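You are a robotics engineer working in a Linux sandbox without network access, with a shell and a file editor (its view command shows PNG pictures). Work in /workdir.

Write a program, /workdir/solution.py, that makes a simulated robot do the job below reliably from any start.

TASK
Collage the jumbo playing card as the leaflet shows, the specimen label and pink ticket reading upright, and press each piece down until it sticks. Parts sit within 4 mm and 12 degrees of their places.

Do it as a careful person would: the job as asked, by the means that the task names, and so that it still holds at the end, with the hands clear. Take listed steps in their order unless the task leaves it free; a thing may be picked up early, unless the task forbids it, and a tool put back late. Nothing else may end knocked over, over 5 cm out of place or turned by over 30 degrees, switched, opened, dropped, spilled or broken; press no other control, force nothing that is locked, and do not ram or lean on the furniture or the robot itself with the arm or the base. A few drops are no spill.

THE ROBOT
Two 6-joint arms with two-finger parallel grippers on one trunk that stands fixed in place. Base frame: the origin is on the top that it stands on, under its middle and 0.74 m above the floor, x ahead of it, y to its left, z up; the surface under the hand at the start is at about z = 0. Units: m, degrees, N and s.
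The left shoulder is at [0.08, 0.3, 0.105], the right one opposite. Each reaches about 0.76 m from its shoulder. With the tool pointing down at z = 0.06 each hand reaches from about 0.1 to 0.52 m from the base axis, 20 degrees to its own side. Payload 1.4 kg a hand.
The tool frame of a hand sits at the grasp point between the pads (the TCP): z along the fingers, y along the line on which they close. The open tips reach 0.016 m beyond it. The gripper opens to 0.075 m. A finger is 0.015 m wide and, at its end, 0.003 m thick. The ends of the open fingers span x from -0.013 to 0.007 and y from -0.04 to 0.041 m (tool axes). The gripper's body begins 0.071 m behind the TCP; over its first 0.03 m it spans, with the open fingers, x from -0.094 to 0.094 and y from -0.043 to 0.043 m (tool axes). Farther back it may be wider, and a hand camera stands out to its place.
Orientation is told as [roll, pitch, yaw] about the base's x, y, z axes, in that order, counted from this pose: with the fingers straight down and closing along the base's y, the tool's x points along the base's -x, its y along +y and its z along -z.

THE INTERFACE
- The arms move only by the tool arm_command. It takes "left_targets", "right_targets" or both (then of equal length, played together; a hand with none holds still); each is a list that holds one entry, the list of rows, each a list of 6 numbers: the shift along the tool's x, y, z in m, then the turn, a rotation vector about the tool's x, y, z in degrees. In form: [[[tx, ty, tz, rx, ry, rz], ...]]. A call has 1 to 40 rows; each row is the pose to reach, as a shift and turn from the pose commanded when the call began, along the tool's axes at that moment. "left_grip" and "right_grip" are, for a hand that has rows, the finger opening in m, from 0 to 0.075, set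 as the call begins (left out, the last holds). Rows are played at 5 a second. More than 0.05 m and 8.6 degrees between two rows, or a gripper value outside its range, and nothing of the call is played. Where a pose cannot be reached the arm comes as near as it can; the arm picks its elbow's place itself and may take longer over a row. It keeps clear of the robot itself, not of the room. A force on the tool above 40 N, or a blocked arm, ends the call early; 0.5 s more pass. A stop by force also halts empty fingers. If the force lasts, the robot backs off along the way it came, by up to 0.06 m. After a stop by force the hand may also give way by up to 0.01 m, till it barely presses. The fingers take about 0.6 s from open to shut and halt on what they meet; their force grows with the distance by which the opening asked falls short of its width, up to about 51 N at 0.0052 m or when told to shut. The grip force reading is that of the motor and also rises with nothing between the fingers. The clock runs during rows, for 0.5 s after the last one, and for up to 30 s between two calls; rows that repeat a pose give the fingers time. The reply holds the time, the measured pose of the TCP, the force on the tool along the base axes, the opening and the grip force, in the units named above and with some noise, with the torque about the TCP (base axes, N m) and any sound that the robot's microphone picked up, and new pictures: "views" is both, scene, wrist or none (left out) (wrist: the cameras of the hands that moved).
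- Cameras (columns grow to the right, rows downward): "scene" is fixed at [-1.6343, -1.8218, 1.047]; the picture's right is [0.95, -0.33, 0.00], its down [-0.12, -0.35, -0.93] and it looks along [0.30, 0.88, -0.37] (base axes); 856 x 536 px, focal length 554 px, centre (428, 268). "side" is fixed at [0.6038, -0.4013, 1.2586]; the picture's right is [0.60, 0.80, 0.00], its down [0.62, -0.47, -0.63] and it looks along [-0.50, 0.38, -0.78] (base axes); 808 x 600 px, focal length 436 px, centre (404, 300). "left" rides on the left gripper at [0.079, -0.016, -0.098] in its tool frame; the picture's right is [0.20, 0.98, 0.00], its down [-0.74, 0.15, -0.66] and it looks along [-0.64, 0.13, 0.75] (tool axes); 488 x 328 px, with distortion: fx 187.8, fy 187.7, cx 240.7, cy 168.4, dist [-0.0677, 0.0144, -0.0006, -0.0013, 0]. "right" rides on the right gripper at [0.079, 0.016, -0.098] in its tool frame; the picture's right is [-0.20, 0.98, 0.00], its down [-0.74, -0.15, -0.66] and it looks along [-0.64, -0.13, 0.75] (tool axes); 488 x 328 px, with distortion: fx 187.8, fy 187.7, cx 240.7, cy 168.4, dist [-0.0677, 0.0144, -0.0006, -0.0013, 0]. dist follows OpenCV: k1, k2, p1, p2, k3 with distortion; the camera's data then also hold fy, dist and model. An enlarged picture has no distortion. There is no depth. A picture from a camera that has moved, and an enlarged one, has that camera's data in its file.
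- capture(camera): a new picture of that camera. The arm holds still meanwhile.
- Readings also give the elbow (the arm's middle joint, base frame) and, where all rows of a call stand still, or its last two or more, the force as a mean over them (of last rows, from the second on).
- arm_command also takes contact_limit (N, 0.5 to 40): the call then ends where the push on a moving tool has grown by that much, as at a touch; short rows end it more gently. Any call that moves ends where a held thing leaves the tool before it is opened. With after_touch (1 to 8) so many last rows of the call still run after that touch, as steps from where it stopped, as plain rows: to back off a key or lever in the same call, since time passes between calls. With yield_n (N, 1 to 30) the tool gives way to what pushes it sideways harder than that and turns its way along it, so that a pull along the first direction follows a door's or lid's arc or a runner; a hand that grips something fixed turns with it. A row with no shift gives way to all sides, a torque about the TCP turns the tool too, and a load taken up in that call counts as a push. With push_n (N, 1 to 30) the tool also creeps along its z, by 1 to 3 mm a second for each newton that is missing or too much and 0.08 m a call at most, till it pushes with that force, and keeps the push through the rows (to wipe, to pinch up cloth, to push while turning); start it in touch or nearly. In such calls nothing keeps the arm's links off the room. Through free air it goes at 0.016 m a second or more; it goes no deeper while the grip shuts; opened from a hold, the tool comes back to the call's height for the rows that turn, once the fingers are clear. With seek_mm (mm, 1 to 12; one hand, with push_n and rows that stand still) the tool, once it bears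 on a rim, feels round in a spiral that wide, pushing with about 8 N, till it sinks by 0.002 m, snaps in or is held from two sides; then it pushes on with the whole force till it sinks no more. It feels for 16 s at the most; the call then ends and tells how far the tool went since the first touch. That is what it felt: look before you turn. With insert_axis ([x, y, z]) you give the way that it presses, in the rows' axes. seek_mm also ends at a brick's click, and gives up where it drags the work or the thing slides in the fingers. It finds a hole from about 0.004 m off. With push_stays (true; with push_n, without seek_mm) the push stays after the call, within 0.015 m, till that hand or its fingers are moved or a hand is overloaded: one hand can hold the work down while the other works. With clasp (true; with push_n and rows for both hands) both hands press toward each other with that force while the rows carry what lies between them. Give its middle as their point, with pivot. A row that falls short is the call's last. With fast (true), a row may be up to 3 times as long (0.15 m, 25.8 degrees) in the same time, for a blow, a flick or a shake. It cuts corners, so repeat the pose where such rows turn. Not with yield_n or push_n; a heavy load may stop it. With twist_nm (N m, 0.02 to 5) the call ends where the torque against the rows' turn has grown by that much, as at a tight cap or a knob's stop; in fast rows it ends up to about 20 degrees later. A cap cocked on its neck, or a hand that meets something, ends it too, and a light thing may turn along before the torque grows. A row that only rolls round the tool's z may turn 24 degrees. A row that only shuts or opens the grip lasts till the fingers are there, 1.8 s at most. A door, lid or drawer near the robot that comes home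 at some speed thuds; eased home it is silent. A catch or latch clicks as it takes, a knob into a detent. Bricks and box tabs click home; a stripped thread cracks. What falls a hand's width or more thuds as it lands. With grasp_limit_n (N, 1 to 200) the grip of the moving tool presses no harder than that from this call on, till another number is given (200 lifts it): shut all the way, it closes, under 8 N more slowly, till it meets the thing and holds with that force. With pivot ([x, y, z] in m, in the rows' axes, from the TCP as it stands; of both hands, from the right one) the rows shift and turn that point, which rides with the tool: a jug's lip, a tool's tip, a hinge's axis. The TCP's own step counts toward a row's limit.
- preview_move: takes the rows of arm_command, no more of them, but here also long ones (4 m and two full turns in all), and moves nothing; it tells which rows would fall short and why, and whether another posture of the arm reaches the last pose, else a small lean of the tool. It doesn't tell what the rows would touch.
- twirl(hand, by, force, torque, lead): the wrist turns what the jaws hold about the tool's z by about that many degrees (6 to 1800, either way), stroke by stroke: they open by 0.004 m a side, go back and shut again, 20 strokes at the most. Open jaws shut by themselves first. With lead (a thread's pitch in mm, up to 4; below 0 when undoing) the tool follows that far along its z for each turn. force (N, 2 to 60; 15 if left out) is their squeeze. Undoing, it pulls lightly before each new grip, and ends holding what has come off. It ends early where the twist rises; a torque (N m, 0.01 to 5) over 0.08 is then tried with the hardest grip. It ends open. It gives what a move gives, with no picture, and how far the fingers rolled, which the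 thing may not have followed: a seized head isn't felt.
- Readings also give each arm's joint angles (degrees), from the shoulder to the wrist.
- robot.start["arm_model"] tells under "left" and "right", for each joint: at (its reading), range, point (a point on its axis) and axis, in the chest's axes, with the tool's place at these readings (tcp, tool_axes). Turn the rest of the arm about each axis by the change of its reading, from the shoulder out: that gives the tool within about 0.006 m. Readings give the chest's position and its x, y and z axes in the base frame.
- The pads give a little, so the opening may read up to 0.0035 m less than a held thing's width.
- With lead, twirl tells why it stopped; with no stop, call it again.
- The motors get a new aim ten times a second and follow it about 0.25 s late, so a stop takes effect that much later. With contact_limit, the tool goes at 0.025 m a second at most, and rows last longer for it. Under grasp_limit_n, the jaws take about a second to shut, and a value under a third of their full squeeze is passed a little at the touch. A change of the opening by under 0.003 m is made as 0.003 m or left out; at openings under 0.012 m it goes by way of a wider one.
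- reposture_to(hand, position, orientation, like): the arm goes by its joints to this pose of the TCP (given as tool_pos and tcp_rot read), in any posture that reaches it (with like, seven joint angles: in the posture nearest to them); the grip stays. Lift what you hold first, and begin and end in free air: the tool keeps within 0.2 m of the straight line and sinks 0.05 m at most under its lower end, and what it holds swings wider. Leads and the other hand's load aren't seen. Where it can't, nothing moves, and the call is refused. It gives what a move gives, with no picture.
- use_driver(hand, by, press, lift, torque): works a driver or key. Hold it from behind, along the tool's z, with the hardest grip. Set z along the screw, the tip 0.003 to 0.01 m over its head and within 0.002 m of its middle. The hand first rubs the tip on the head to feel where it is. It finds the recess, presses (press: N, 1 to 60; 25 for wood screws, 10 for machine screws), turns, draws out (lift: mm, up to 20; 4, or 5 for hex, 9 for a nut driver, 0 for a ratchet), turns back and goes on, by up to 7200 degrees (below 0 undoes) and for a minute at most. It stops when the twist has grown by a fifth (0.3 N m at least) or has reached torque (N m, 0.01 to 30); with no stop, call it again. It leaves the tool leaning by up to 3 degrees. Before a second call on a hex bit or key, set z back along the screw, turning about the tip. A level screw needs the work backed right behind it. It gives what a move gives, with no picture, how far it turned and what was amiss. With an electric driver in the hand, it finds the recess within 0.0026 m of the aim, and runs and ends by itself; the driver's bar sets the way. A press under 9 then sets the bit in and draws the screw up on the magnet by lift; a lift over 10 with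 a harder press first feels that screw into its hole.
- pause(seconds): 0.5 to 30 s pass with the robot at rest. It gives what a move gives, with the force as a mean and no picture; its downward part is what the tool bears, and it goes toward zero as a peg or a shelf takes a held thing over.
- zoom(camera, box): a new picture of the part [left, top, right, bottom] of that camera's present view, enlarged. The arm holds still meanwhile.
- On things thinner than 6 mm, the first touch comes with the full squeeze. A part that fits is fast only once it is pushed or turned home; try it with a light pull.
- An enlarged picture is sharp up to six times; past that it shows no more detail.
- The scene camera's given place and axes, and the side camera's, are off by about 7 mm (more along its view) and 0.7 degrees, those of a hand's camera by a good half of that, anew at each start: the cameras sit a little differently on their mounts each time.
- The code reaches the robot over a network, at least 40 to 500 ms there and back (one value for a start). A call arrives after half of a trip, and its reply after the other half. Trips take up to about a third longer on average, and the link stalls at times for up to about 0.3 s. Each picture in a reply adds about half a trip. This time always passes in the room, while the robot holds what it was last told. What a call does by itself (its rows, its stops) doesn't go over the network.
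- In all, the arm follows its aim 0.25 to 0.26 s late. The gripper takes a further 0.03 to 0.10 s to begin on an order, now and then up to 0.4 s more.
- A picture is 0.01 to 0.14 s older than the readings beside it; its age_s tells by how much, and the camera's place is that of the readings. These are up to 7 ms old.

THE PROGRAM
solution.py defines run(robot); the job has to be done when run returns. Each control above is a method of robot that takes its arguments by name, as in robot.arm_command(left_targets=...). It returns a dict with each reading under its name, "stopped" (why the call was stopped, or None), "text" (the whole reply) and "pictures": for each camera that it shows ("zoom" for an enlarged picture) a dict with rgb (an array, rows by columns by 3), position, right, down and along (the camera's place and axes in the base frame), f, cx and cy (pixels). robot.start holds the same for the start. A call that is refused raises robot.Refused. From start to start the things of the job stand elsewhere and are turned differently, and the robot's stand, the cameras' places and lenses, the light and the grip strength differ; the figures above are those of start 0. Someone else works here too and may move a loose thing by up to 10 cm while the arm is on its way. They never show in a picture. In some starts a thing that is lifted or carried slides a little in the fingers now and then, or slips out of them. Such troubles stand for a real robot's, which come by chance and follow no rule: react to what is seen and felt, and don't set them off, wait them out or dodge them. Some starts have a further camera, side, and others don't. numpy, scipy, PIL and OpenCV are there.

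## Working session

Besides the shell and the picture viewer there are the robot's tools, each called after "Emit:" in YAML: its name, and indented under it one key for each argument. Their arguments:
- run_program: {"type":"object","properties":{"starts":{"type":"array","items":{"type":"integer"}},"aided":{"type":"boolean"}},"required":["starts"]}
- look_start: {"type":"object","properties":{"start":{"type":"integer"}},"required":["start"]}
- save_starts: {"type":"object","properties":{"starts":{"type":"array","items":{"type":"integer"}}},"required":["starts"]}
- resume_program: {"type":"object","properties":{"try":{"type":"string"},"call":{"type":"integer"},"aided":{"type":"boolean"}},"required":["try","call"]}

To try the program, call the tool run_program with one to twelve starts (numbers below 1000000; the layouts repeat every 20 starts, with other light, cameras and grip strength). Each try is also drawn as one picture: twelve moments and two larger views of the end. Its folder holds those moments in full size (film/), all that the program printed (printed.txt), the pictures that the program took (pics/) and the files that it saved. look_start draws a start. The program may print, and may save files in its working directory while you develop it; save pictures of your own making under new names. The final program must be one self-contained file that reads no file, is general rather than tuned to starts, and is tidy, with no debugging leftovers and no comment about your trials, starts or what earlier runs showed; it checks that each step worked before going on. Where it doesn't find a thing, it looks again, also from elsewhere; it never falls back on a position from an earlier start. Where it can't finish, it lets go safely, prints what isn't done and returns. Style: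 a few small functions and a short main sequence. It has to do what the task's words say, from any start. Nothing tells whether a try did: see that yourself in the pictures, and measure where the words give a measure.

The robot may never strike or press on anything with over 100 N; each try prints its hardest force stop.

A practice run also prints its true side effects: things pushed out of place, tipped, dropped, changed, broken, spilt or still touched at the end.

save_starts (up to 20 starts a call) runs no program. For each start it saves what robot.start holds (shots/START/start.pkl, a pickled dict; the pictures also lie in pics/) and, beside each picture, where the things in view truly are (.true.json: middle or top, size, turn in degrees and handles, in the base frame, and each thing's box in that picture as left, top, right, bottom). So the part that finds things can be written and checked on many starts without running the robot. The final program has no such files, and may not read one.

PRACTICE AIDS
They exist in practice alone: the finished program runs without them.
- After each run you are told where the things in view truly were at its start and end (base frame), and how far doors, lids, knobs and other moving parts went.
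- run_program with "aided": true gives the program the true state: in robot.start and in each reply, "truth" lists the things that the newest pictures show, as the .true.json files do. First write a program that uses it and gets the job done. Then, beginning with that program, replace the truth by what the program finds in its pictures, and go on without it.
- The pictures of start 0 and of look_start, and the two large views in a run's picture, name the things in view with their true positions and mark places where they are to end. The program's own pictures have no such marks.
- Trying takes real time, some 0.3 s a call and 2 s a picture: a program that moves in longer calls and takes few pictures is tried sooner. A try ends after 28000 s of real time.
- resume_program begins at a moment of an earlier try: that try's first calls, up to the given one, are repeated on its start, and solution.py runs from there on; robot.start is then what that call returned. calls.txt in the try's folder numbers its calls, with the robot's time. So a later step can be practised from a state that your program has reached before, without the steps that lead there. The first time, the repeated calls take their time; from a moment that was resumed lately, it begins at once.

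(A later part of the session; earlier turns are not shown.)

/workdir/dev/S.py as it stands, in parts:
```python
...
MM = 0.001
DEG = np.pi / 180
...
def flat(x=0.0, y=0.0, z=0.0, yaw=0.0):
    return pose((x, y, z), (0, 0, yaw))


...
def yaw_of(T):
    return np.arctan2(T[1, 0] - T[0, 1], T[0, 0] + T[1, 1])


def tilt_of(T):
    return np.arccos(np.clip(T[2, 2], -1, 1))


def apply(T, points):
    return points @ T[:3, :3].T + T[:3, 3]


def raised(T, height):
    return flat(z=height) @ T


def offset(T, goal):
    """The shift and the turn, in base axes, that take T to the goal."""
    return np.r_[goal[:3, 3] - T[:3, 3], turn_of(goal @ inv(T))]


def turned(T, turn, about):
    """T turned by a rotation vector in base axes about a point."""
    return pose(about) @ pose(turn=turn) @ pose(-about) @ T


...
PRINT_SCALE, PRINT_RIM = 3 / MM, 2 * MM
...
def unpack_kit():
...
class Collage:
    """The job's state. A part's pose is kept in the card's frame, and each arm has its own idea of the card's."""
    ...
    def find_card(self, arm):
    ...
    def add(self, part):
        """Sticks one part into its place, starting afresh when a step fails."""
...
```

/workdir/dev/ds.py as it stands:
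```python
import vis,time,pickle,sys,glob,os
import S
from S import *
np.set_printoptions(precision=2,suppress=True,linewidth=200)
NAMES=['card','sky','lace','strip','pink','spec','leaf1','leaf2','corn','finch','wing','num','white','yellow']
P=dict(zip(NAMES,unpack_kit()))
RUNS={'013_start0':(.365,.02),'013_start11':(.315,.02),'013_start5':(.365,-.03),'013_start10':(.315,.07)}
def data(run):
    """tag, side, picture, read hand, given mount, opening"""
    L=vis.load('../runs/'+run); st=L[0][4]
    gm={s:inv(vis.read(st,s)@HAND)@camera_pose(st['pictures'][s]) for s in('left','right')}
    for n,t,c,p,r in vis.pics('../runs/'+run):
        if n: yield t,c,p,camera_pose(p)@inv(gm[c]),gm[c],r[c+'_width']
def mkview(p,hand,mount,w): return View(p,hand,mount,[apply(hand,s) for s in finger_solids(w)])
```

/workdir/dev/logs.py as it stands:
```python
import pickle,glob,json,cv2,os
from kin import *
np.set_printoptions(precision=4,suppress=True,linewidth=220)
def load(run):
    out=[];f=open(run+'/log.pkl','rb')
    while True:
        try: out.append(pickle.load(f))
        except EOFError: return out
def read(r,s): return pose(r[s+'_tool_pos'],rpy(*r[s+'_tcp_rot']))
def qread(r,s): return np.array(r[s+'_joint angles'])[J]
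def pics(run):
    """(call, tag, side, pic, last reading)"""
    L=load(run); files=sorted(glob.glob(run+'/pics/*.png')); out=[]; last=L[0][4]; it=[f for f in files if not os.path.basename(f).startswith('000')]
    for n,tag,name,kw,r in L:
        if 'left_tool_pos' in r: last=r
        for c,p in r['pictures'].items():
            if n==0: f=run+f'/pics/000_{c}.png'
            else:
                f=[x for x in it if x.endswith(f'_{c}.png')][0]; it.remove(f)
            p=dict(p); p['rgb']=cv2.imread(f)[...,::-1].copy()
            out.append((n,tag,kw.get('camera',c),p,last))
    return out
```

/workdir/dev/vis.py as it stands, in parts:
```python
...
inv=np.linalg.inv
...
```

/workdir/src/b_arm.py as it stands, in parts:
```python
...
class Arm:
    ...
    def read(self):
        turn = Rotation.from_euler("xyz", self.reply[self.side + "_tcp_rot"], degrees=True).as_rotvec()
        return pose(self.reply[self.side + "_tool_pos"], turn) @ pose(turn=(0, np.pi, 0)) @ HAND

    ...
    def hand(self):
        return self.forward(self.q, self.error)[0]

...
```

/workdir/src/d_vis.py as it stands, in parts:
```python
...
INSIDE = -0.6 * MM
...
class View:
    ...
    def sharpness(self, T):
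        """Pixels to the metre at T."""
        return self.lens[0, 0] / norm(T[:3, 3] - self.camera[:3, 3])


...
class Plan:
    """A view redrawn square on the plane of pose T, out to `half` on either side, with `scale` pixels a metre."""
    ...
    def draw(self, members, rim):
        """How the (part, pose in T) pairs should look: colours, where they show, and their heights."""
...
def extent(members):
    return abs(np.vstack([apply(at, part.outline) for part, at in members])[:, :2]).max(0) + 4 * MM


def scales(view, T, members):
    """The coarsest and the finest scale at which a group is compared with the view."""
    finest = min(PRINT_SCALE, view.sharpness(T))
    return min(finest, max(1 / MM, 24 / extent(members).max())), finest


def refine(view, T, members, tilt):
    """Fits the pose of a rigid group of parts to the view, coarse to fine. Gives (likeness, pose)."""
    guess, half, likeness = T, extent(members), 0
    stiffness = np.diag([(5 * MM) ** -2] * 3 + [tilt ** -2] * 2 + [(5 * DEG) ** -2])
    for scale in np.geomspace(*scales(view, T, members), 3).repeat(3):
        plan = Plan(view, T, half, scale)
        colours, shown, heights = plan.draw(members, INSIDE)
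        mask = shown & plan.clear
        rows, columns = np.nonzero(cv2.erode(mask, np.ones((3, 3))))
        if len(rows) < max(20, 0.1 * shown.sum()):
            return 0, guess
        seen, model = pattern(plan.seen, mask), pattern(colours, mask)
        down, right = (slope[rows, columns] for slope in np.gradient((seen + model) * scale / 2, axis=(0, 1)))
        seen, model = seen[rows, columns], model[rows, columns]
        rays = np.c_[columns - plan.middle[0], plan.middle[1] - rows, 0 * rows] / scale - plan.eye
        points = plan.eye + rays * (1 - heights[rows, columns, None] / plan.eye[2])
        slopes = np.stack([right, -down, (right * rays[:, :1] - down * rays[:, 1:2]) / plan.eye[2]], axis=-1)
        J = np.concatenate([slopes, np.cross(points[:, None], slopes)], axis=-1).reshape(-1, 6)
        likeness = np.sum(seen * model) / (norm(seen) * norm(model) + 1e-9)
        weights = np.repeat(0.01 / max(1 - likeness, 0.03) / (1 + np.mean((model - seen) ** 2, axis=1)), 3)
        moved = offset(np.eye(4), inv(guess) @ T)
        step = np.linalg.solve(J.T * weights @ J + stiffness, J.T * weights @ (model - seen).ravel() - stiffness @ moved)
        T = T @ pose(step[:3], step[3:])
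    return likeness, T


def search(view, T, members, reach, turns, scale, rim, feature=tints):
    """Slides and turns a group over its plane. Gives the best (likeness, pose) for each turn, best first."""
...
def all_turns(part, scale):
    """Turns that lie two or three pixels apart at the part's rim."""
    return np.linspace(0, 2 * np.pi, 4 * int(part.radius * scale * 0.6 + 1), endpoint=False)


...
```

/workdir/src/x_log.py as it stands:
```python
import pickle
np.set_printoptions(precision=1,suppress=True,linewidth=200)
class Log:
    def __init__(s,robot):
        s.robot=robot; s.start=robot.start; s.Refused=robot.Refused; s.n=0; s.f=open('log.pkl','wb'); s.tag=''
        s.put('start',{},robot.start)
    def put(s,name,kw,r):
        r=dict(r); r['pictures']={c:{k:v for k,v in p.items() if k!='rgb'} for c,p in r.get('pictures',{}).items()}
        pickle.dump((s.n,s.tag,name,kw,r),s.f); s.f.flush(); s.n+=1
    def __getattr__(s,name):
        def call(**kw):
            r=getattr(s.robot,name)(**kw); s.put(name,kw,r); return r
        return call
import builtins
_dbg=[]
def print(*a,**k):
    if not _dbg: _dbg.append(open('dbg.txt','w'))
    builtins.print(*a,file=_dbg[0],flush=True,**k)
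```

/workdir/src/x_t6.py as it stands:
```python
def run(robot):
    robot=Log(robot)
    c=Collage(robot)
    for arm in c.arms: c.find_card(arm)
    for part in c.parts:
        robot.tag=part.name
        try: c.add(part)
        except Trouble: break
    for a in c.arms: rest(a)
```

```bash
cd /workdir; cat src/mk.sh; cat dev/show.py; ls runs/021_start3/pics | head -40; ls runs/021_start12/pics | wc -l;  grep -n "wing" -A12 runs/021_start12/dbg.txt | head -40
```

```text
cd /workdir/src; cat a_geom.py c_kit.py d_vis.py b_arm.py e_job.py z_atlas.py > ../dev/S.py; cat a_geom.py c_kit.py d_vis.py b_arm.py e_job.py x_log.py "$@" z_atlas.py > ../solution.py; python -c "import ast;ast.parse(open('../solution.py').read())"
import sys,glob,cv2,numpy as np
fs=sorted(glob.glob('/workdir/runs/%s*/pics/*.png'%sys.argv[1])); idx=eval(sys.argv[2]); ims=[]
fs=[f for f in fs if '/000_' not in f]
for i in idx:
    im=cv2.resize(cv2.imread(fs[i]),(488,327)); cv2.putText(im,fs[i].split('/')[-1][:-4]+' #%d'%(i%len(fs)),(4,14),0,0.5,(0,0,255),1); ims.append(im)
while len(ims)%3: ims.append(ims[0]*0)
cv2.imwrite('/tmp/a.png',np.vstack([np.hstack(ims[i:i+3]) for i in range(0,len(ims),3)])); print(len(fs))
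000_left.json
000_left.png
000_right.json
000_right.png
000_scene.json
000_scene.png
000_side.json
000_side.png
004_zoom.json
004_zoom.png
005_zoom.json
005_zoom.png
006_zoom.json
006_zoom.png
010_zoom.json
010_zoom.png
012_zoom.json
012_zoom.png
013_zoom.json
013_zoom.png
016_zoom.json
016_zoom.png
017_zoom.json
017_zoom.png
020_zoom.json
020_zoom.png
022_zoom.json
022_zoom.png
023_zoom.json
023_zoom.png
026_zoom.json
026_zoom.png
027_zoom.json
027_zoom.png
030_zoom.json
030_zoom.png
031_zoom.json
031_zoom.png
034_zoom.json
034_zoom.png
446
110:  spot wing 0.47 0.97 [ 308.7 -208.9    6.4] -69.7 0.6
111-  spot white flower 0.91 0.92 [ 308.1 -279.6    8.8] -89.8 0.8
112-  spot yellow centre 0.62 0.93 [ 308.2 -344.5   10.1] -90.2 1.6
113-leaf right [  0.   0. 180.] call 232
114-   loose 0.95 [ 215.8 -283.2    9.7] -89.4 tilt 1.0 moved [ 2.8 -3.   0.6]
115-   loose 0.95 [ 215.5 -282.5    8.9] -89.5 tilt 0.5 moved [-0.3  0.7 -0.8]
116-   pick gap [-1.4 -0.7 -9.5]
117-   loose 0.95 [ 215.6 -281.8    9. ] -89.3 tilt 0.4 moved [0.1 0.7 0.1]
118-   pick gap [0.5 0.1 0. ]
119-   grip 10.9 12.0 20.8
120-   both 0.94 0.95 card moved [ 0.5 -0.1  0.3] fix [-1.7 -0.1 -0.5] held [ 0.2 -0.   3.3] [   0.9    0.9 -179.8] lift 3.5 gap [  1.1  -0.9 -15.8]
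121-   both 0.94 0.95 card moved [-0.4 -0.2  0.1] fix [-0.1 -0.1  0. ] held [ 0.4 -0.1  3.1] [   0.9    1.1 -179.7] lift 3.5 gap [ 0.2 -1.7 -4.1]
122-   both 0.90 0.95 card moved [ 0.3  0.1 -0. ] fix [-0.2 -0.  -0.1] held [-1.2 -0.3  1.8] [   1.3    1.2 -179.7] lift 3.5 gap [0.7 1.5 2.1]
--
178:wing right [0. 0. 0.] call 368
179-   loose 0.97 [ 308.6 -210.6   10.4] -69.7 tilt 0.2 moved [ 2.7 -4.9  4. ]
180-   loose 0.97 [ 308.5 -210.    10.5] -69.8 tilt 0.2 moved [-0.2  0.5  0.1]
181-   pick gap [ 1.8  1.2 -6.7]
182-   loose 0.97 [ 308.3 -210.4   10.3] -69.9 tilt 0.2 moved [-0.1 -0.3 -0.1]
183-   pick gap [ 0.9 -0.2  0.6]
184-   grip 10.9 12.0 9.9
185-   both 0.95 0.91 card moved [ 1.1 -1.5 -0.4] fix [-0.8 -0.  -0.6] held [ 0.6 -0.   4. ] [ 0.3 -0.   0.2] lift 3.5 gap [  1.   -3.9 -16.1]
186-   both 0.73 0.93 card moved [-0.9  0.4  0.3] fix [0.1 0.  0.6] held [0.5 1.6 4.8] [ 0.4 -0.2  1.7] lift 3.5 gap [-1.9 -1.  -6.3]
187-   both 0.59
188:TROUBLE wing it has slipped away
189:  on card wing 0.42 [10.2 36.  12.2] 0.1
190:  on card wing 0.35 [12.3 35.2 12. ] 0.1
191:  spot wing 0.43 0.07 [ 92.  197.8   7.7] 6.1 0.3
192:TROUBLE wing it is not to be seen
193:  on card wing 0.29 [10.7 36.6 12.2] 0.0
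194:  on card wing 0.31 [12.2 35.1 12.3] 0.2
195:TROUBLE wing it is not to be seen
196:  on card wing 0.41 [10.2 35.8 12.2] 0.2
197:  on card wing 0.36 [12.2 35.2 11.9] 0.1
198:TROUBLE wing it is not to be seen
199:  on card wing 0.33 [10.2 35.6 12.5] 0.1
200:  on card wing 0.33 [ 44.8 -44.4  12.4] 0.1
201:  spot wing 0.42 0.06 [ 91.  197.    7.7] -179.5 0.3
202:TROUBLE wing it is not to be seen
203:  on card wing 0.28 [10.4 36.  12.2] 0.1
```

```bash
cd /workdir; cat > dev/showc.py <<'E'
# contact sheet by call number: showc.py RUNPREFIX lo hi
import sys,glob,cv2,numpy as np
fs=sorted(glob.glob('/workdir/runs/%s*/pics/*.png'%sys.argv[1])); lo,hi=int(sys.argv[2]),int(sys.argv[3]); ims=[]
fs=[f for f in fs if lo<=int(f.split('/')[-1].split('_')[0])<=hi][:12]
for f in fs:
    im=cv2.resize(cv2.imread(f),(488,327)); cv2.putText(im,f.split('/')[-1][:-4],(4,14),0,0.5,(0,0,255),1); ims.append(im)
while len(ims)%3: ims.append(ims[0]*0)
cv2.imwrite('/tmp/a.png',np.vstack([np.hstack(ims[i:i+3]) for i in range(0,len(ims),3)])); print(len(fs))
E
python dev/showc.py 021_start12 370 396; cp /tmp/a.png /tmp/b.png; python dev/showc.py 021_start3 4 23
```

```text
11
11
```

View /tmp/b.png

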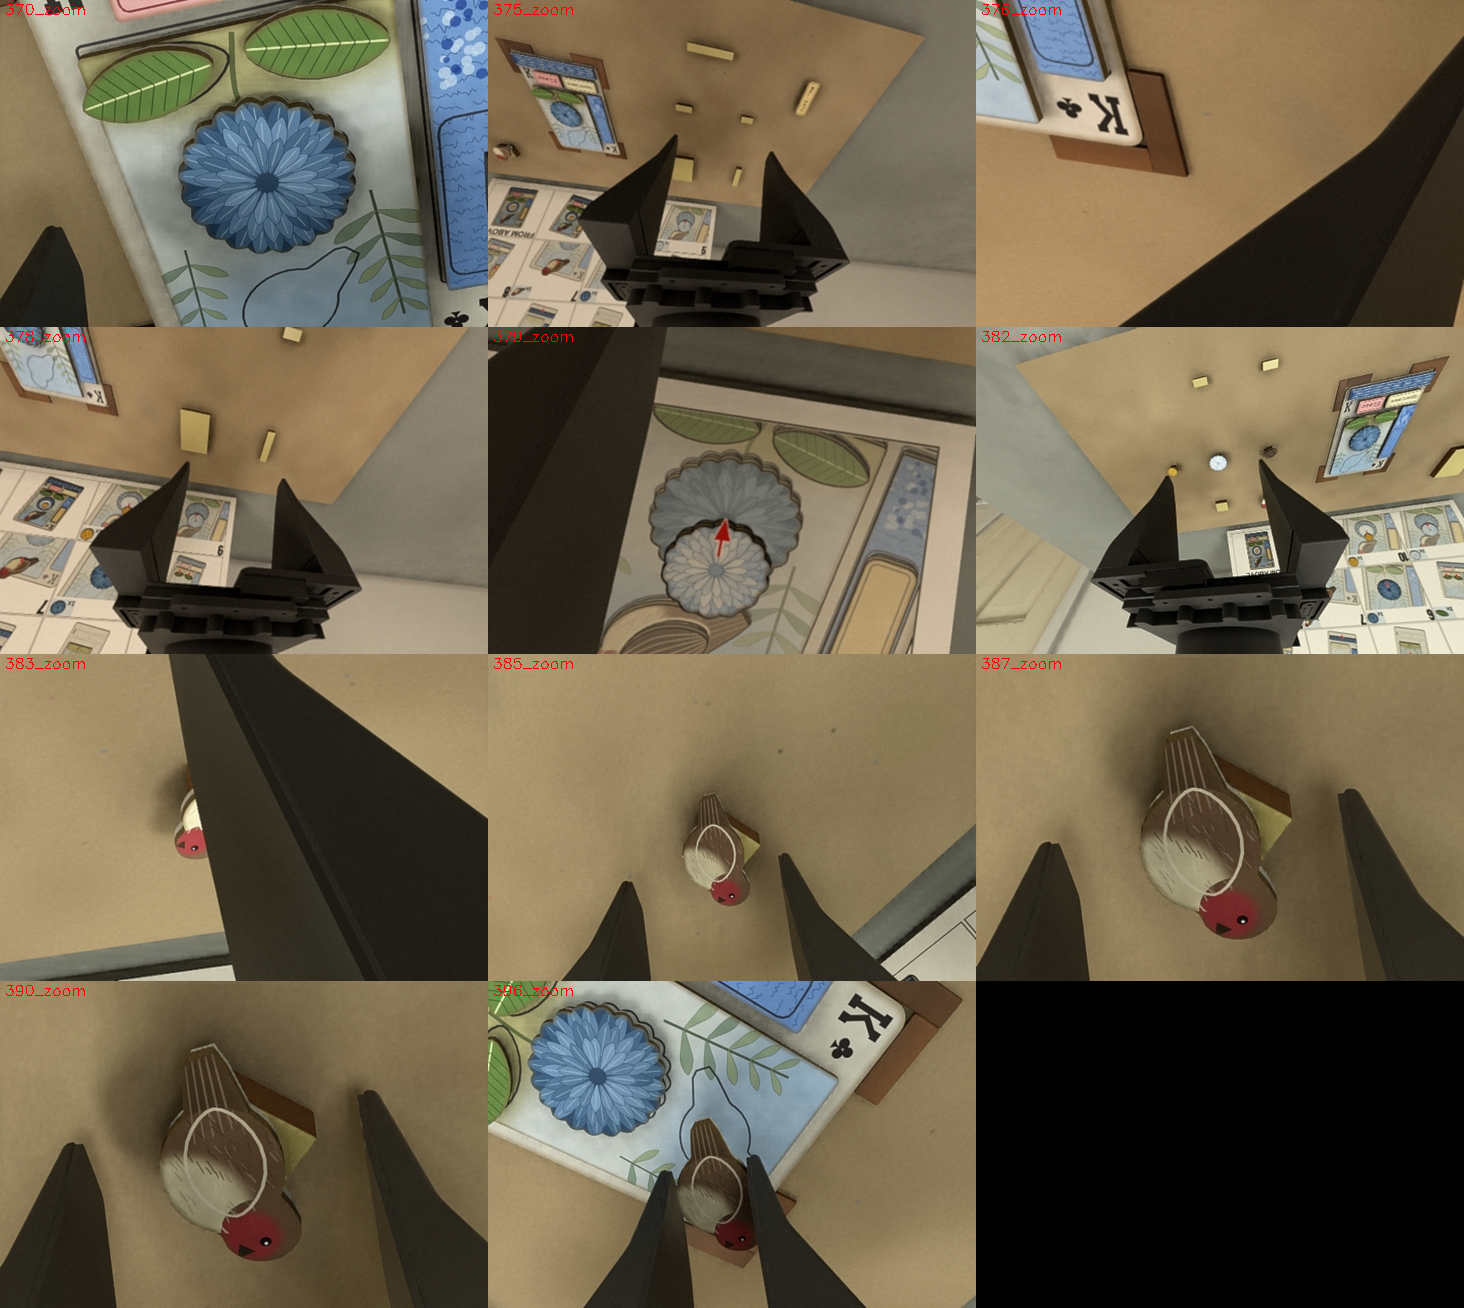

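View /tmp/a.png

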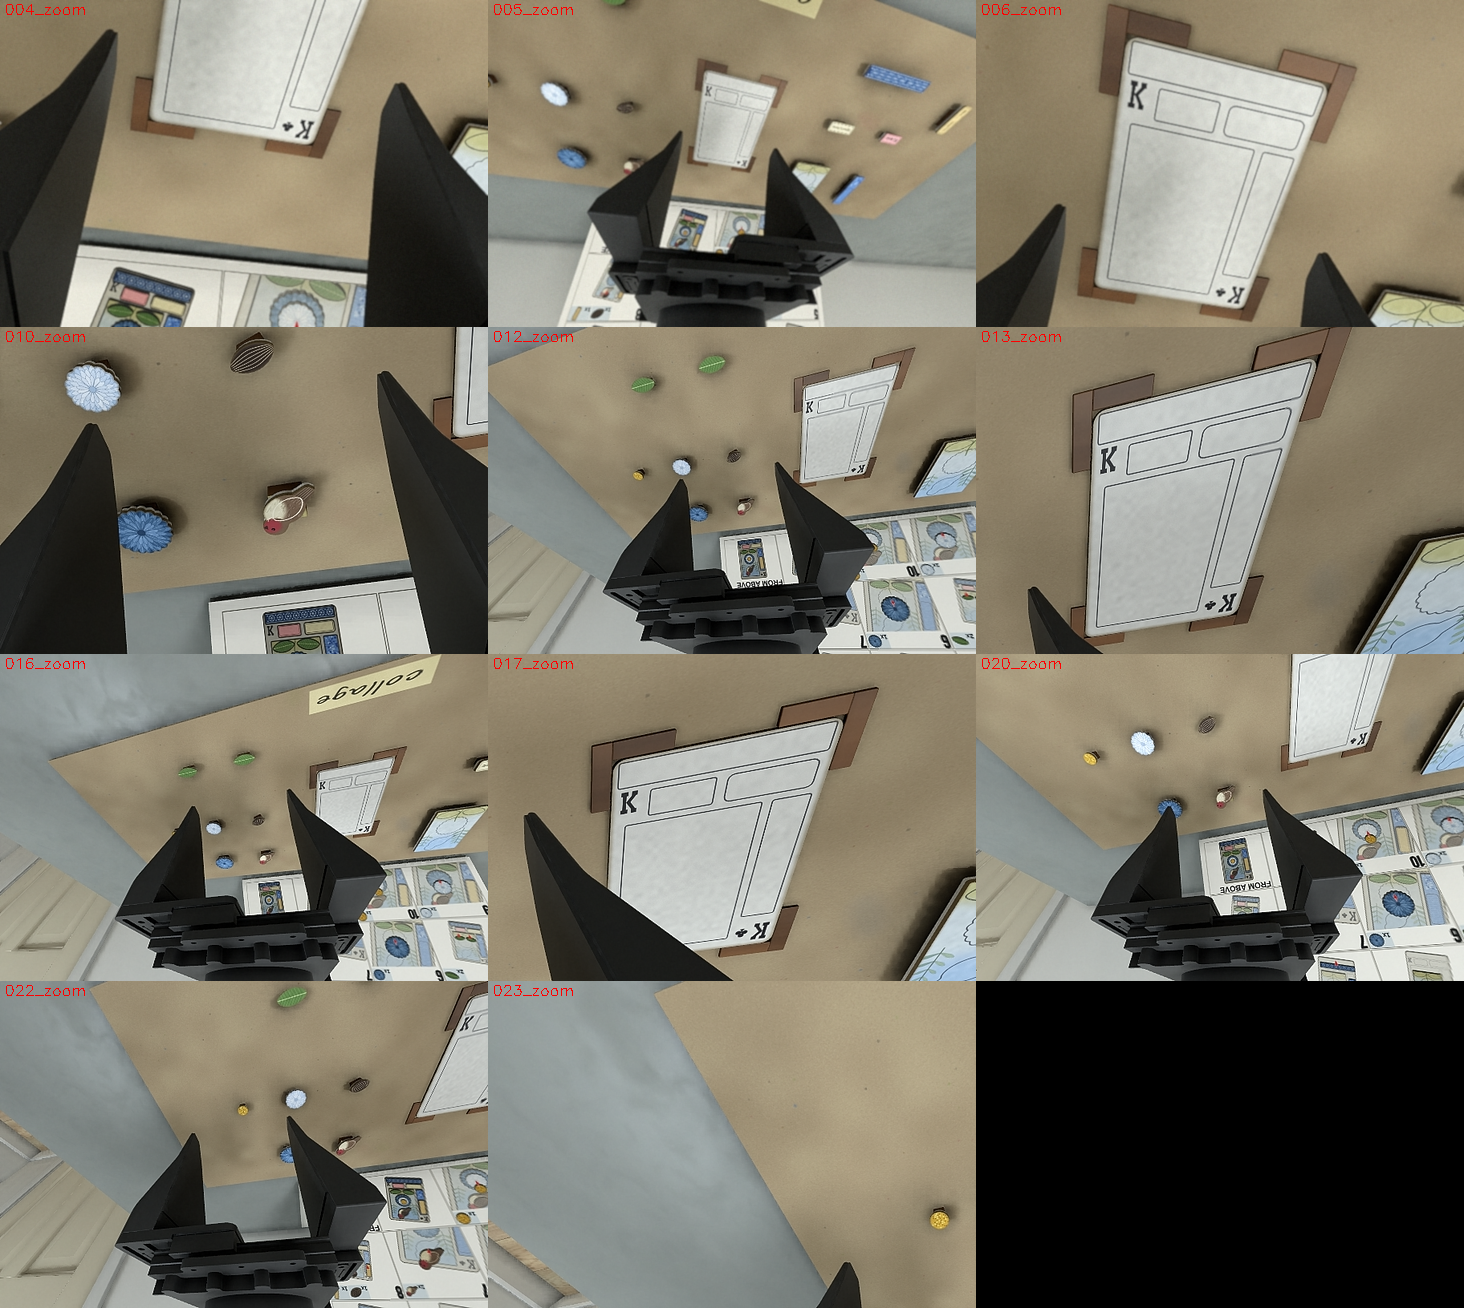

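```bash
cd /workdir; python dev/showc.py 021_start12 397 445; grep -c . runs/021_start12/calls.txt; sed -n '1,3p' runs/021_start12/calls.txt | cut -c1-200
```

```text
12
600
1 2.9 s arm_command
2 6.7 s arm_command
3 7.0 s zoom
```

View /tmp/a.png

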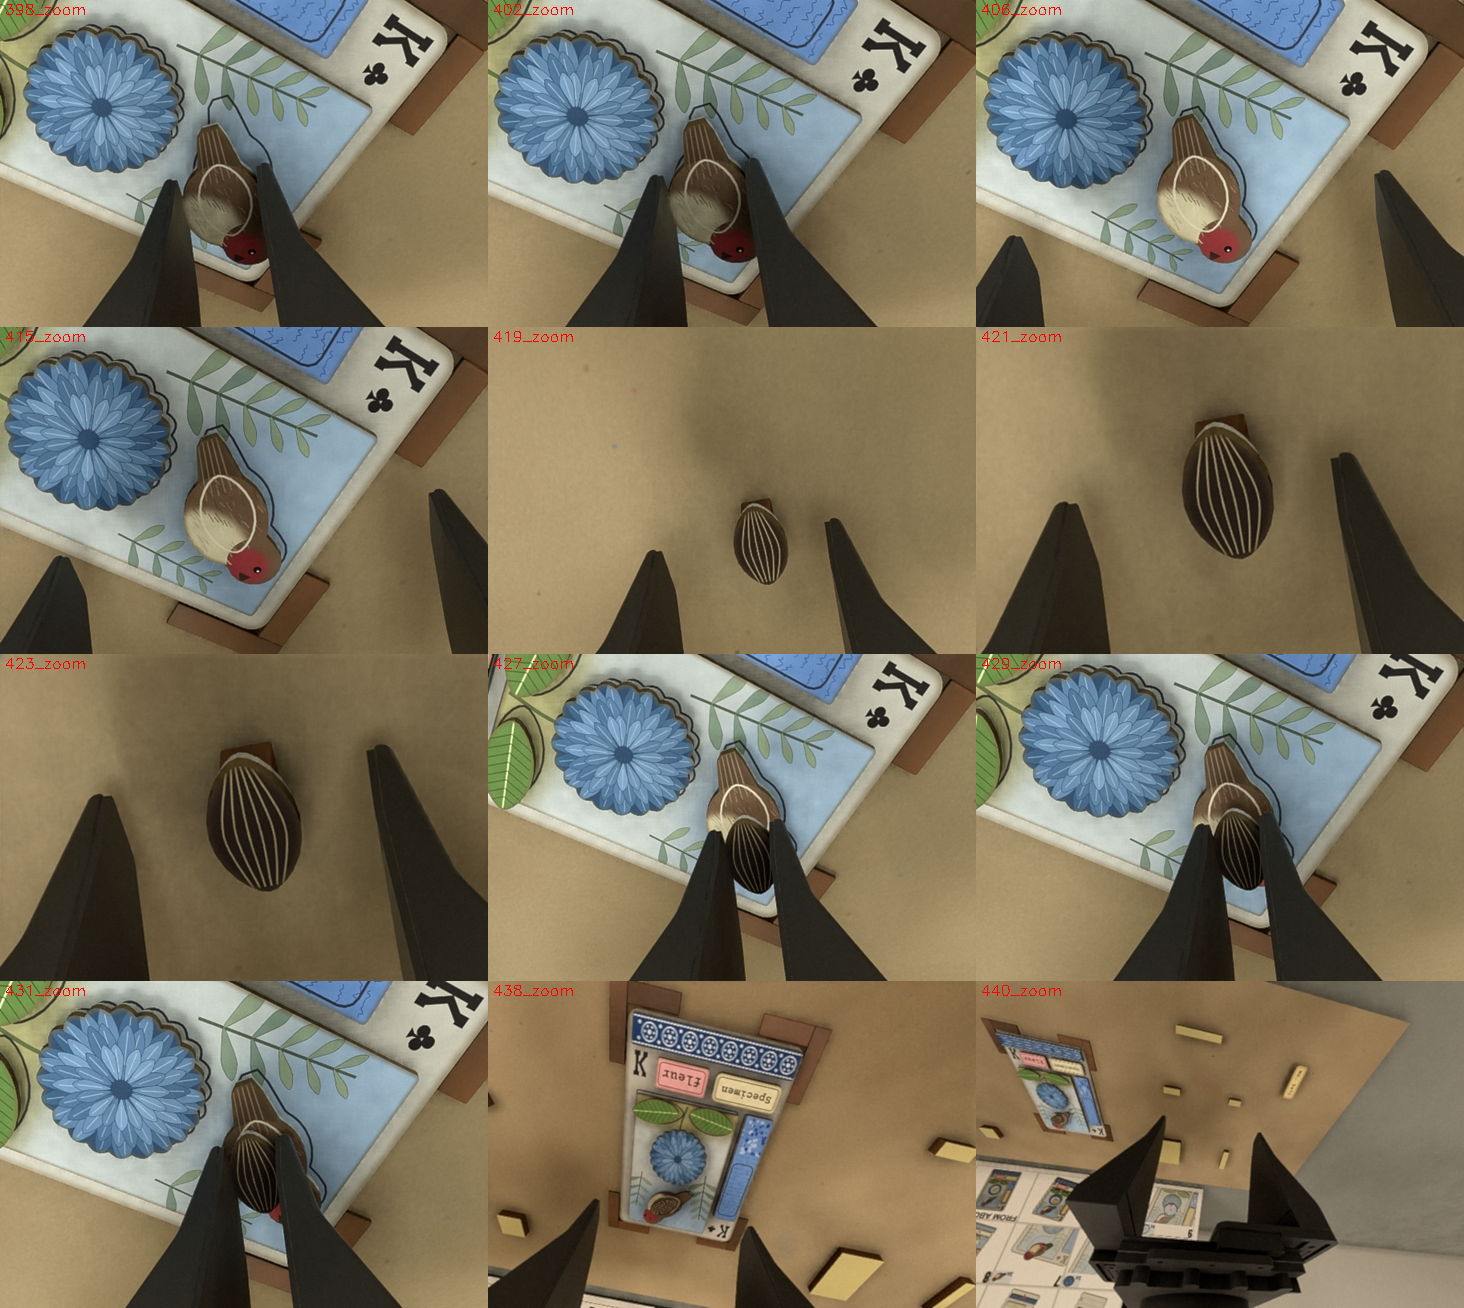

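```bash
cd /workdir/dev; cat replay.py; ls; du -sh ../runs; df -h /workdir | tail -1; cat mkatlas.py
```

```text
"""replays a run's log through S.py and dumps the inputs of every track call"""
from ds import *
import builtins
run=sys.argv[1]; L=vis.load(run); files=[f for f in sorted(glob.glob(run+'/pics/*_zoom.png'))]
class Fake:
    def __init__(s): s.start=L[0][4]; s.n=1; s.k=0; [p.update(rgb=np.zeros((328,488,3))) for p in s.start['pictures'].values()]
    def __getattr__(s,name):
        def call(**kw):
            n,t,nm,k,r=L[s.n]; s.n+=1; assert nm==name,(n,nm,name)
            if nm=='zoom': r['pictures']['zoom']['rgb']=cv2.imread(files[s.k])[...,::-1]; s.k+=1
            return r
        return call
rb=Fake(); c=Collage(rb); D=[]; allp=[c.card]+c.parts; old=S.track
def tr(view,guess,members,reach=6*MM,tilt=1.5*DEG):
    r=old(view,guess,members,reach,tilt); import copy; v=copy.copy(view); v.rgb=v.rgb.astype(np.uint8); v.hiders=list(v.hiders)
    D.append((rb.n,v,guess,[(allp.index(p),a) for p,a in members],r)); return r
def stop(s): raise SystemExit
S.Collage.let_go=stop
S.track=tr; S.print=lambda *a,**k:0
try:
    for arm in c.arms: c.find_card(arm)
    for part in c.parts:
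        c.add(part)
except BaseException as e: print('end',repr(e),rb.n)
pickle.dump(D,open(sys.argv[2],'wb')); print(len(D))
S.py
b1.py
b2.py
b3.py
b4.py
b5.py
ba1.py
ds.py
e1.py
err.pkl
f1.py
fing.pkl
gain.pkl
k1.py
k2.py
k3.py
k4.py
k5.py
k6.py
kin.py
lib0.py
lib1.py
logs.py
mkatlas.py
o1.py
o2.py
r1.py
replay.py
show.py
showc.py
st.pkl
sum.sh
t1.py
t2.py
t3.py
t4.py
t5.py
t6.py
t7.py
t8.py
t9.py
tp0.pkl
tp1.pkl
tp2.pkl
tp3.pkl
tp4.pkl
tp5.pkl
tp6.pkl
tp7.pkl
tp8.pkl
trk0.pkl
v1.py
v2.py
v3.py
v4.py
views.pkl
vis.py
wide.pkl
541M	../runs
/dev/vda        252G  2.3G   79G   3% /
from vis import *
import sys,base64,textwrap
TP,FIN=pickle.load(open(sys.argv[1],'rb')); Q=int(sys.argv[2])
ORDER=['card','sky','lace','strip','pink','spec','leaf2','corn','finch','wing','num','white','yellow']
board=(np.array([150,130,100.])+10)*np.exp(-0.12)-10; GAIN=pickle.load(open('gain.pkl','rb'))
def clean(n):
    im=TP[n].astype('f').copy(); w,h=OBJ[n][4:]; G=grid(w+.004,h+.004,1/6000)
    m=fill(FIN if n=='finch' else outline(n),G).astype('f')
    if n=='card':
        g=im.mean(2); ok=cv2.erode(m,np.ones((15,15)))>0
        bg=cv2.dilate(cv2.GaussianBlur(g,(0,0),1.5),np.ones((25,25))); bg=mblur(np.dstack([bg]*3),ok.astype('f'),10)[...,0]
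        r=np.clip(g/np.maximum(bg,1)*1.03,0,1); r[~(cv2.erode(m,np.ones((19,19)))>0)]=1; r=np.where(r>0.93,1,r/0.93)
        im=r[...,None]*np.array([200,200,195.])
    if n=='sky':
        im[300:480,255:350]=np.where((im[300:480,255:350]<cv2.medianBlur(im,5)[300:480,255:350]-3)&(cv2.medianBlur(im,5)[300:480,255:350]>125)&(im[300:480,255:350].mean(2,keepdims=True)>120),cv2.medianBlur(im,5)[300:480,255:350],im[300:480,255:350])
    m=cv2.GaussianBlur(m,(0,0),0.8)[...,None]
    inner=cv2.erode(m[...,0],np.ones((4,4)))>0.9
    im=np.where(inner[...,None],im,mblur(im,inner.astype('f'),2.5))
    im=(im+10)*np.exp(GAIN[n]-0.12)-10
    return im*m+board*(1-m)
cells=[cv2.resize(clean(n),None,fx=.5,fy=.5,interpolation=cv2.INTER_AREA) for n in ORDER]
H=max(c.shape[0] for c in cells)
A=np.hstack([np.vstack([c,np.zeros((H-c.shape[0],c.shape[1],3))+board]) for c in cells]).clip(0,255).round().astype(np.uint8)
ok,buf=cv2.imencode('.webp',A[...,::-1],[cv2.IMWRITE_WEBP_QUALITY,Q]); s=base64.b64encode(buf.tobytes()).decode()
print(A.shape,len(buf),len(s)//116+1,'lines')
open('../src/z_atlas.py','w').write('\n\n# The prints of the kit side by side, in the order of KIT, as a WebP picture.\nPRINTS = """\n'+'\n'.join(textwrap.wrap(s,116))+'\n"""\n')
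D=cv2.imdecode(buf,1); cv2.imwrite('/tmp/a.png',cv2.resize(np.vstack([D[:,:800],np.pad(D[:130,800:],((0,0),(0,1600-D.shape[1]),(0,0)))]),None,fx=1.9,fy=1.9,interpolation=cv2.INTER_CUBIC))
```

```bash
cd /workdir/dev; cat ds.py; cat vis.py | head -30; (time python replay.py ../runs/021_start12 trk12.pkl) 2>&1 | tail -6 & (python replay.py ../runs/021_start0 trk00.pkl 2>&1 | tail -3); wait
```

```text
import vis,time,pickle,sys,glob,os
import S
from S import *
np.set_printoptions(precision=2,suppress=True,linewidth=200)
NAMES=['card','sky','lace','strip','pink','spec','leaf1','leaf2','corn','finch','wing','num','white','yellow']
P=dict(zip(NAMES,unpack_kit()))
RUNS={'013_start0':(.365,.02),'013_start11':(.315,.02),'013_start5':(.365,-.03),'013_start10':(.315,.07)}
def data(run):
    """tag, side, picture, read hand, given mount, opening"""
    L=vis.load('../runs/'+run); st=L[0][4]
    gm={s:inv(vis.read(st,s)@HAND)@camera_pose(st['pictures'][s]) for s in('left','right')}
    for n,t,c,p,r in vis.pics('../runs/'+run):
        if n: yield t,c,p,camera_pose(p)@inv(gm[c]),gm[c],r[c+'_width']
def mkview(p,hand,mount,w): return View(p,hand,mount,[apply(hand,s) for s in finger_solids(w)])
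from logs import *
def campose(pic):
    R=np.c_[pic['right'],pic['down'],pic['along']]
    return pose(pic['position'],Rot.from_matrix(R).as_matrix())
def pix(pic,P):
    x=P[...,0]/np.maximum(P[...,2],1e-3); y=P[...,1]/np.maximum(P[...,2],1e-3)
    if 'dist' in pic:
        k1,k2,p1,p2,k3=pic['dist']; r2=np.minimum(x*x+y*y,4); g=1+k1*r2+k2*r2*r2
        x,y=x*g+2*p1*x*y+p2*(r2+2*x*x), y*g+p1*(r2+2*y*y)+2*p2*x*y
    return np.stack([pic['cx']+pic['f']*x+OFF,pic['cy']+pic.get('fy',pic['f'])*y+OFF],-1)
OFF=-0.5
def grid(w,h,res):
    W,H=int(round(w/res)),int(round(h/res))
    X,Y=np.meshgrid((np.arange(W)-(W-1)/2)*res,((H-1)/2-np.arange(H))*res)
    return np.stack([X,Y,0*X],-1)
def apply(T,P): return P@T[:3,:3].T+T[:3,3]
def rectify(pic,T,G,interp=cv2.INTER_LINEAR):
    """T: object in camera frame"""
    uv=pix(pic,apply(T,G)).astype(np.float32)
    res=G[0,1,0]-G[0,0,0]; s=pic['f']*res/T[2,3]
    im=pic['rgb'].astype(np.float32)
    if s>1.2: im=cv2.GaussianBlur(im,(0,0),0.4*s)
    h,w=im.shape[:2]
    ok=(uv[...,0]>0)&(uv[...,0]<w-1)&(uv[...,1]>0)&(uv[...,1]<h-1)
    return cv2.remap(im,uv,None,interp,borderMode=cv2.BORDER_REPLICATE),ok
def Rz(d): return Rot.from_euler('z',d,degrees=True).as_matrix()
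# name: board x, y, top z, yaw, w, h
OBJ={'card':(0,0,.012,-90,.085,.124),'sky':(0.07,0.14,.022,-90,.056,.084),'strip':(0.07,0.23,.022,-90,.015,.069),'lace':(-0.1,0.165,.022,-90,.08,.012),'spec':(-0.035,0.14,.022,-90,.034,.013),'pink':(-0.035,0.22,.022,-90,.026,.013),'num':(-0.075,0.28,.022,0,.038,.012),
 'finch':(0.085,-0.124,.022,-90,.031,.032),'corn':(0.085,-0.205,.022,-90,.033,.033),'leaf1':(-0.1,-0.195,.022,-90,.025,.012),'leaf2':(-0.1,-0.125,.022,-90,.025,.012),'wing':(-0.005,-0.125,.022,-70,.02,.012),'white':(-0.005,-0.195,.022,-90,.023,.023),'yellow':(-0.005,-0.26,.022,-90,.013,.013)}
def true_pose(n,B):
end SystemExit() 384
134

real	1m13.198s
user	1m11.551s
sys	0m1.027s
173
```

```bash
cd /workdir/dev; cat > m1.py <<'E'
from ds import *
D=pickle.load(open('trk12.pkl','rb')); allp=unpack_kit()
for n,v,guess,mem,r in D[-6:]:
    if len(mem)>1: continue
    v.rgb=v.rgb.astype('f'); members=[(allp[i],a) for i,a in mem]
    print(n,allp[mem[0][0]].name,'%.2f'%r[0],'scales',scales(v,guess,members),'sharp',v.sharpness(guess))
    l,T=refine(v,guess,members,1.5*DEG); print(' from guess %.2f'%l,offset(np.eye(4),inv(guess)@T)*[1e3,1e3,1e3,57,57,57])
    scale, turns = scales(v, guess, members)[0], np.array([0, -4, 4]) * DEG
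    for rim,f in ((INSIDE, tints), (INSIDE, pattern), (PRINT_RIM, tints)):
        s,T0=search(v,guess,members,8*MM,turns,scale,rim,f)[0]; l,T=refine(v,T0,members,1.5*DEG)
        print('  %.2f'%s,offset(np.eye(4),inv(guess)@T0)[[0,1,5]]*[1e3,1e3,57],'%.2f'%l,offset(np.eye(4),inv(guess)@T)*[1e3,1e3,1e3,57,57,57])
E
python m1.py
```

```text
376 wing 0.97 scales (np.float64(1714.2857142857142), 3000.0) sharp 7780.889176016971
 from guess 0.97 [ 0.27 -0.26 -0.14 -0.03  0.15 -0.07]
  0.50 [ 0.  0. -0.] 0.97 [ 0.27 -0.26 -0.14 -0.03  0.15 -0.07]
  0.52 [-1.17 -0.   -3.98] 0.97 [ 0.25 -0.25 -0.12  0.01  0.19 -0.08]
  0.57 [ 0.58  0.   -0.  ] 0.97 [ 0.28 -0.26 -0.15 -0.04  0.14 -0.07]
380 wing 0.95 scales (np.float64(1714.2857142857142), 3000.0) sharp 4408.297892486349
 from guess 0.95 [-0.59 -0.26  0.38 -0.06  0.05  0.26]
  0.26 [ 5.25  6.42 -3.98] 0.00 [ 5.25  6.42  0.    0.   -0.   -3.98]
  0.41 [ 4.08  5.83 -3.98] 0.00 [ 4.08  5.83  0.    0.   -0.   -3.98]
  0.24 [-0.58  1.17 -0.  ] 0.95 [-0.6  -0.26  0.37 -0.05  0.07  0.26]
382 wing 0.73 scales (np.float64(1714.2857142857142), 3000.0) sharp 4615.174684620504
 from guess 0.95 [-0.41 -0.38 -0.17 -0.08  0.15  0.1 ]
  0.30 [ 4.67  6.42 -3.98] 0.00 [ 4.67  6.42  0.    0.    0.   -3.98]
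  0.44 [ 3.5   6.42 -3.98] 0.00 [ 3.5   6.42  0.    0.    0.   -3.98]
  0.20 [0.   1.17 3.98] 0.73 [-0.37  1.22  0.46  0.01 -0.18  1.55]
384 wing 0.59 scales (np.float64(1714.2857142857142), 3000.0) sharp 4683.068744417952
 from guess 0.71 [-0.26 -0.42  0.03  0.06 -0.2  -0.13]
  0.30 [ 0.58  5.25 -3.98] 0.00 [ 0.58  5.25  0.   -0.    0.   -3.98]
  0.40 [ 4.08  4.08 -3.98] 0.00 [ 4.08  4.08  0.   -0.    0.   -3.98]
  0.17 [ 1.17  0.58 -3.98] 0.59 [ 0.71 -0.51 -0.46  0.11 -0.04 -1.17]
```

```bash
cd /workdir/dev; cat > replay2.py <<'E'
"""replays a run's log through S.py and dumps the inputs of every identify call"""
from ds import *
import copy
run=sys.argv[1]; L=vis.load(run); files=[f for f in sorted(glob.glob(run+'/pics/*_zoom.png'))]
class Fake:
    def __init__(s): s.start=L[0][4]; s.n=1; s.k=0; [p.update(rgb=np.zeros((328,488,3))) for p in s.start['pictures'].values()]
    def __getattr__(s,name):
        def call(**kw):
            n,t,nm,k,r=L[s.n]; s.n+=1; assert nm==name,(n,nm,name)
            if nm=='zoom': r['pictures']['zoom']['rgb']=cv2.imread(files[s.k])[...,::-1]; s.k+=1
            return r
        return call
rb=Fake(); c=Collage(rb); D=[]; allp=[c.card]+c.parts; old=S.identify
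def tr(view,guess,members,reach):
    r=old(view,guess,members,reach); v=copy.copy(view); v.rgb=v.rgb.astype(np.uint8); v.hiders=list(v.hiders)
    D.append((rb.n,v,guess,[(allp.index(p),a) for p,a in members],reach,r)); return r
def stop(s): raise SystemExit
S.Collage.let_go=stop
S.identify=tr; S.print=lambda *a,**k:0
try:
    for arm in c.arms: c.find_card(arm)
    for part in c.parts:
        c.add(part)
except BaseException as e: print('end',repr(e),rb.n)
pickle.dump(D,open(sys.argv[2],'wb')); print(len(D))
E
python replay2.py ../runs/021_start3 id03.pkl; python replay2.py ../runs/021_start12 id12.pkl & python replay2.py ../runs/021_start0 id00.pkl; wait
```

```text
end Trouble('the playing card is not to be seen') 36
9
end SystemExit() 384
31
35
```

```bash
cd /workdir/src; python - <<'E'
s=open('d_vis.py').read()
s=s.replace('''def refine(view, T, members, tilt):
    """Fits the pose of a rigid group of parts to the view, coarse to fine. Gives (likeness, pose)."""
    guess, half, likeness = T, extent(members), 0
    stiffness = np.diag([(5 * MM) ** -2] * 3 + [tilt ** -2] * 2 + [(5 * DEG) ** -2])
    for scale in np.geomspace(*scales(view, T, members), 3).repeat(3):
        plan = Plan(view, T, half, scale)
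        colours, shown, heights = plan.draw(members, INSIDE)
''','''def refine(view, T, members, tilt, rough=False):
    """Fits the pose of a rigid group of parts to the view, coarse to fine. Gives (likeness, pose).

    A rough fit goes by the outline on the board and reaches farther."""
    guess, likeness = T, 0
    stiffness = np.diag([(5 * MM) ** -2] * 3 + [tilt ** -2] * 2 + [(5 * DEG) ** -2]) / (10 if rough else 1)
    coarse, fine = scales(view, T, members)
    for scale in np.geomspace(*((coarse / 4, coarse) if rough else (coarse, fine)), 3).repeat(3):
        rim = 4 / scale if rough else INSIDE
        plan = Plan(view, T, extent(members) + max(rim, 0), scale)
        colours, shown, heights = plan.draw(members, rim)
''')
open('d_vis.py','w').write(s)
E
sh mk.sh x_t6.py; cd ../dev; cat > m2.py <<'E'
from ds import *
allp=unpack_kit(); rng=np.random.default_rng(0); mem=[(allp[0],np.eye(4))]
for f in ('id03','id12','id00'):
  for n,v,guess,m,reach,r in pickle.load(open(f+'.pkl','rb')):
    if m[0][0]!=0 or r[0]<0.3: continue
    v.rgb=v.rgb.astype('f'); t=time.time()
    l0,T0=refine(v,guess,mem,3*DEG,True); l,T=refine(v,T0,mem,3*DEG)
    print(f,n,'old %.2f rough %.2f fine %.2f'%(r[0],l0,l),T[:3,3]*1e3,'yaw %.1f tilt %.1f'%(yaw_of(T)/DEG,tilt_of(T)/DEG),offset(T0,T)*[1e3,1e3,1e3,57,57,57],'%.2f'%(time.time()-t))
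    res=[]
    for k in range(12):
        c0,h0=v.camera,v.hiders
        fix=turned(np.eye(4),np.cross(T[:3,2],(0,0,1)),v.hand[:3,3]); fix=raised(fix,-(fix@T)[2,3])
        d=rng.normal(size=3); d*=8*DEG/norm(d); E=raised(turned(np.eye(4),d,v.hand[:3,3]),rng.uniform(-.012,.012))@fix
        v.camera=E@c0; v.hiders=[apply(E,h) for h in h0]; Tt=E@T; e=v.camera[:3,3]; p=e+(Tt[:3,3]-e)*e[2]/(e[2]-Tt[2,3])
        sc=min(0.8/MM,12/allp[0].radius)
        s,g=search(v,flat(*p),mem,0.02,all_turns(allp[0],sc),sc,PRINT_RIM)[0]
        _,g2=refine(v,g,mem,3*DEG,True); l2,T2=refine(v,g2,mem,3*DEG); res.append(l2)
        v.camera,v.hiders=c0,h0
    print('    ',np.array(res))
E
python m2.py
```

```text
id03 6 old 0.96 rough 0.75 fine -0.00 [373.85  59.04  -7.38] yaw 88.4 tilt 7.6 [ 3.11  0.74 -6.07 -0.26 -4.32  0.3 ] 0.16
     [-0.01  0.96 -0.    0.96  0.96 -0.    0.96  0.96 -0.01  0.96 -0.01 -0.01]
id03 11 old 0.56 rough 0.92 fine 0.97 [361.79  80.18   9.07] yaw -88.0 tilt 2.5 [-2.1  -2.25  3.75 -0.12  0.69  0.17] 0.13
     [ 0.97  0.97  0.97  0.97  0.97  0.04  0.97  0.97 -0.02  0.97  0.97  0.97]
id03 14 old 0.42 rough 0.91 fine 0.97 [359.37  85.39  11.53] yaw -87.8 tilt 2.5 [-4.04 -2.83  4.58 -0.6   0.54  0.05] 0.13
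     [-0.   -0.01  0.39  0.02  0.97  0.97  0.97  0.05  0.97  0.97  0.97  0.97]
id03 25 old 0.62 rough 0.92 fine 0.97 [360.11  80.79   9.05] yaw -87.8 tilt 2.4 [-1.95 -2.19  3.56 -0.1   0.62  0.15] 0.11
     [ 0.97 -0.02  0.97  0.97 -0.02 -0.01  0.97 -0.   -0.02  0.97 -0.02 -0.02]
id03 28 old 0.42 rough 0.91 fine 0.97 [359.25  84.96  11.35] yaw -87.8 tilt 2.5 [-4.02 -2.81  4.53 -0.59  0.53  0.04] 0.12
     [ 0.02  0.97  0.05  0.59  0.16  0.2   0.58  0.61  0.01  0.97 -0.    0.97]
id12 6 old 0.96 rough 0.93 fine 0.95 [315.1  -76.45   5.83] yaw -89.4 tilt 2.3 [-0.34  1.21  1.76 -0.82  0.49 -0.4 ] 0.10
     [0.95 0.95 0.07 0.95 0.09 0.09 0.95 0.07 0.1  0.95 0.95 0.16]
id12 11 old 0.98 rough 0.73 fine 0.03 [317.46 -97.7    0.7 ] yaw 92.0 tilt 2.9 [ 0.37 -0.78 -1.23  4.93 -2.11  1.77] 0.12
     [0.97 0.97 0.03 0.03 0.97 0.97 0.03 0.03 0.97 0.03 0.03 0.97]
id00 6 old 0.98 rough 0.71 fine -0.01 [365.65  19.75  -7.  ] yaw 90.5 tilt 2.4 [ 2.66 -0.68 -5.19  2.57 -3.2   1.34] 0.16
     [ 0.97 -0.01 -0.01 -0.    0.97 -0.01 -0.01  0.97 -0.01  0.97  0.97  0.97]
id00 11 old 0.96 rough 0.74 fine -0.01 [371.02   5.04 -14.12] yaw 89.7 tilt 3.6 [ 2.9   1.25 -6.18 -0.73 -3.12  0.56] 0.14
     [ 0.97  0.97  0.04 -0.01 -0.01  0.97 -0.01 -0.01  0.97 -0.01 -0.02 -0.01]
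```

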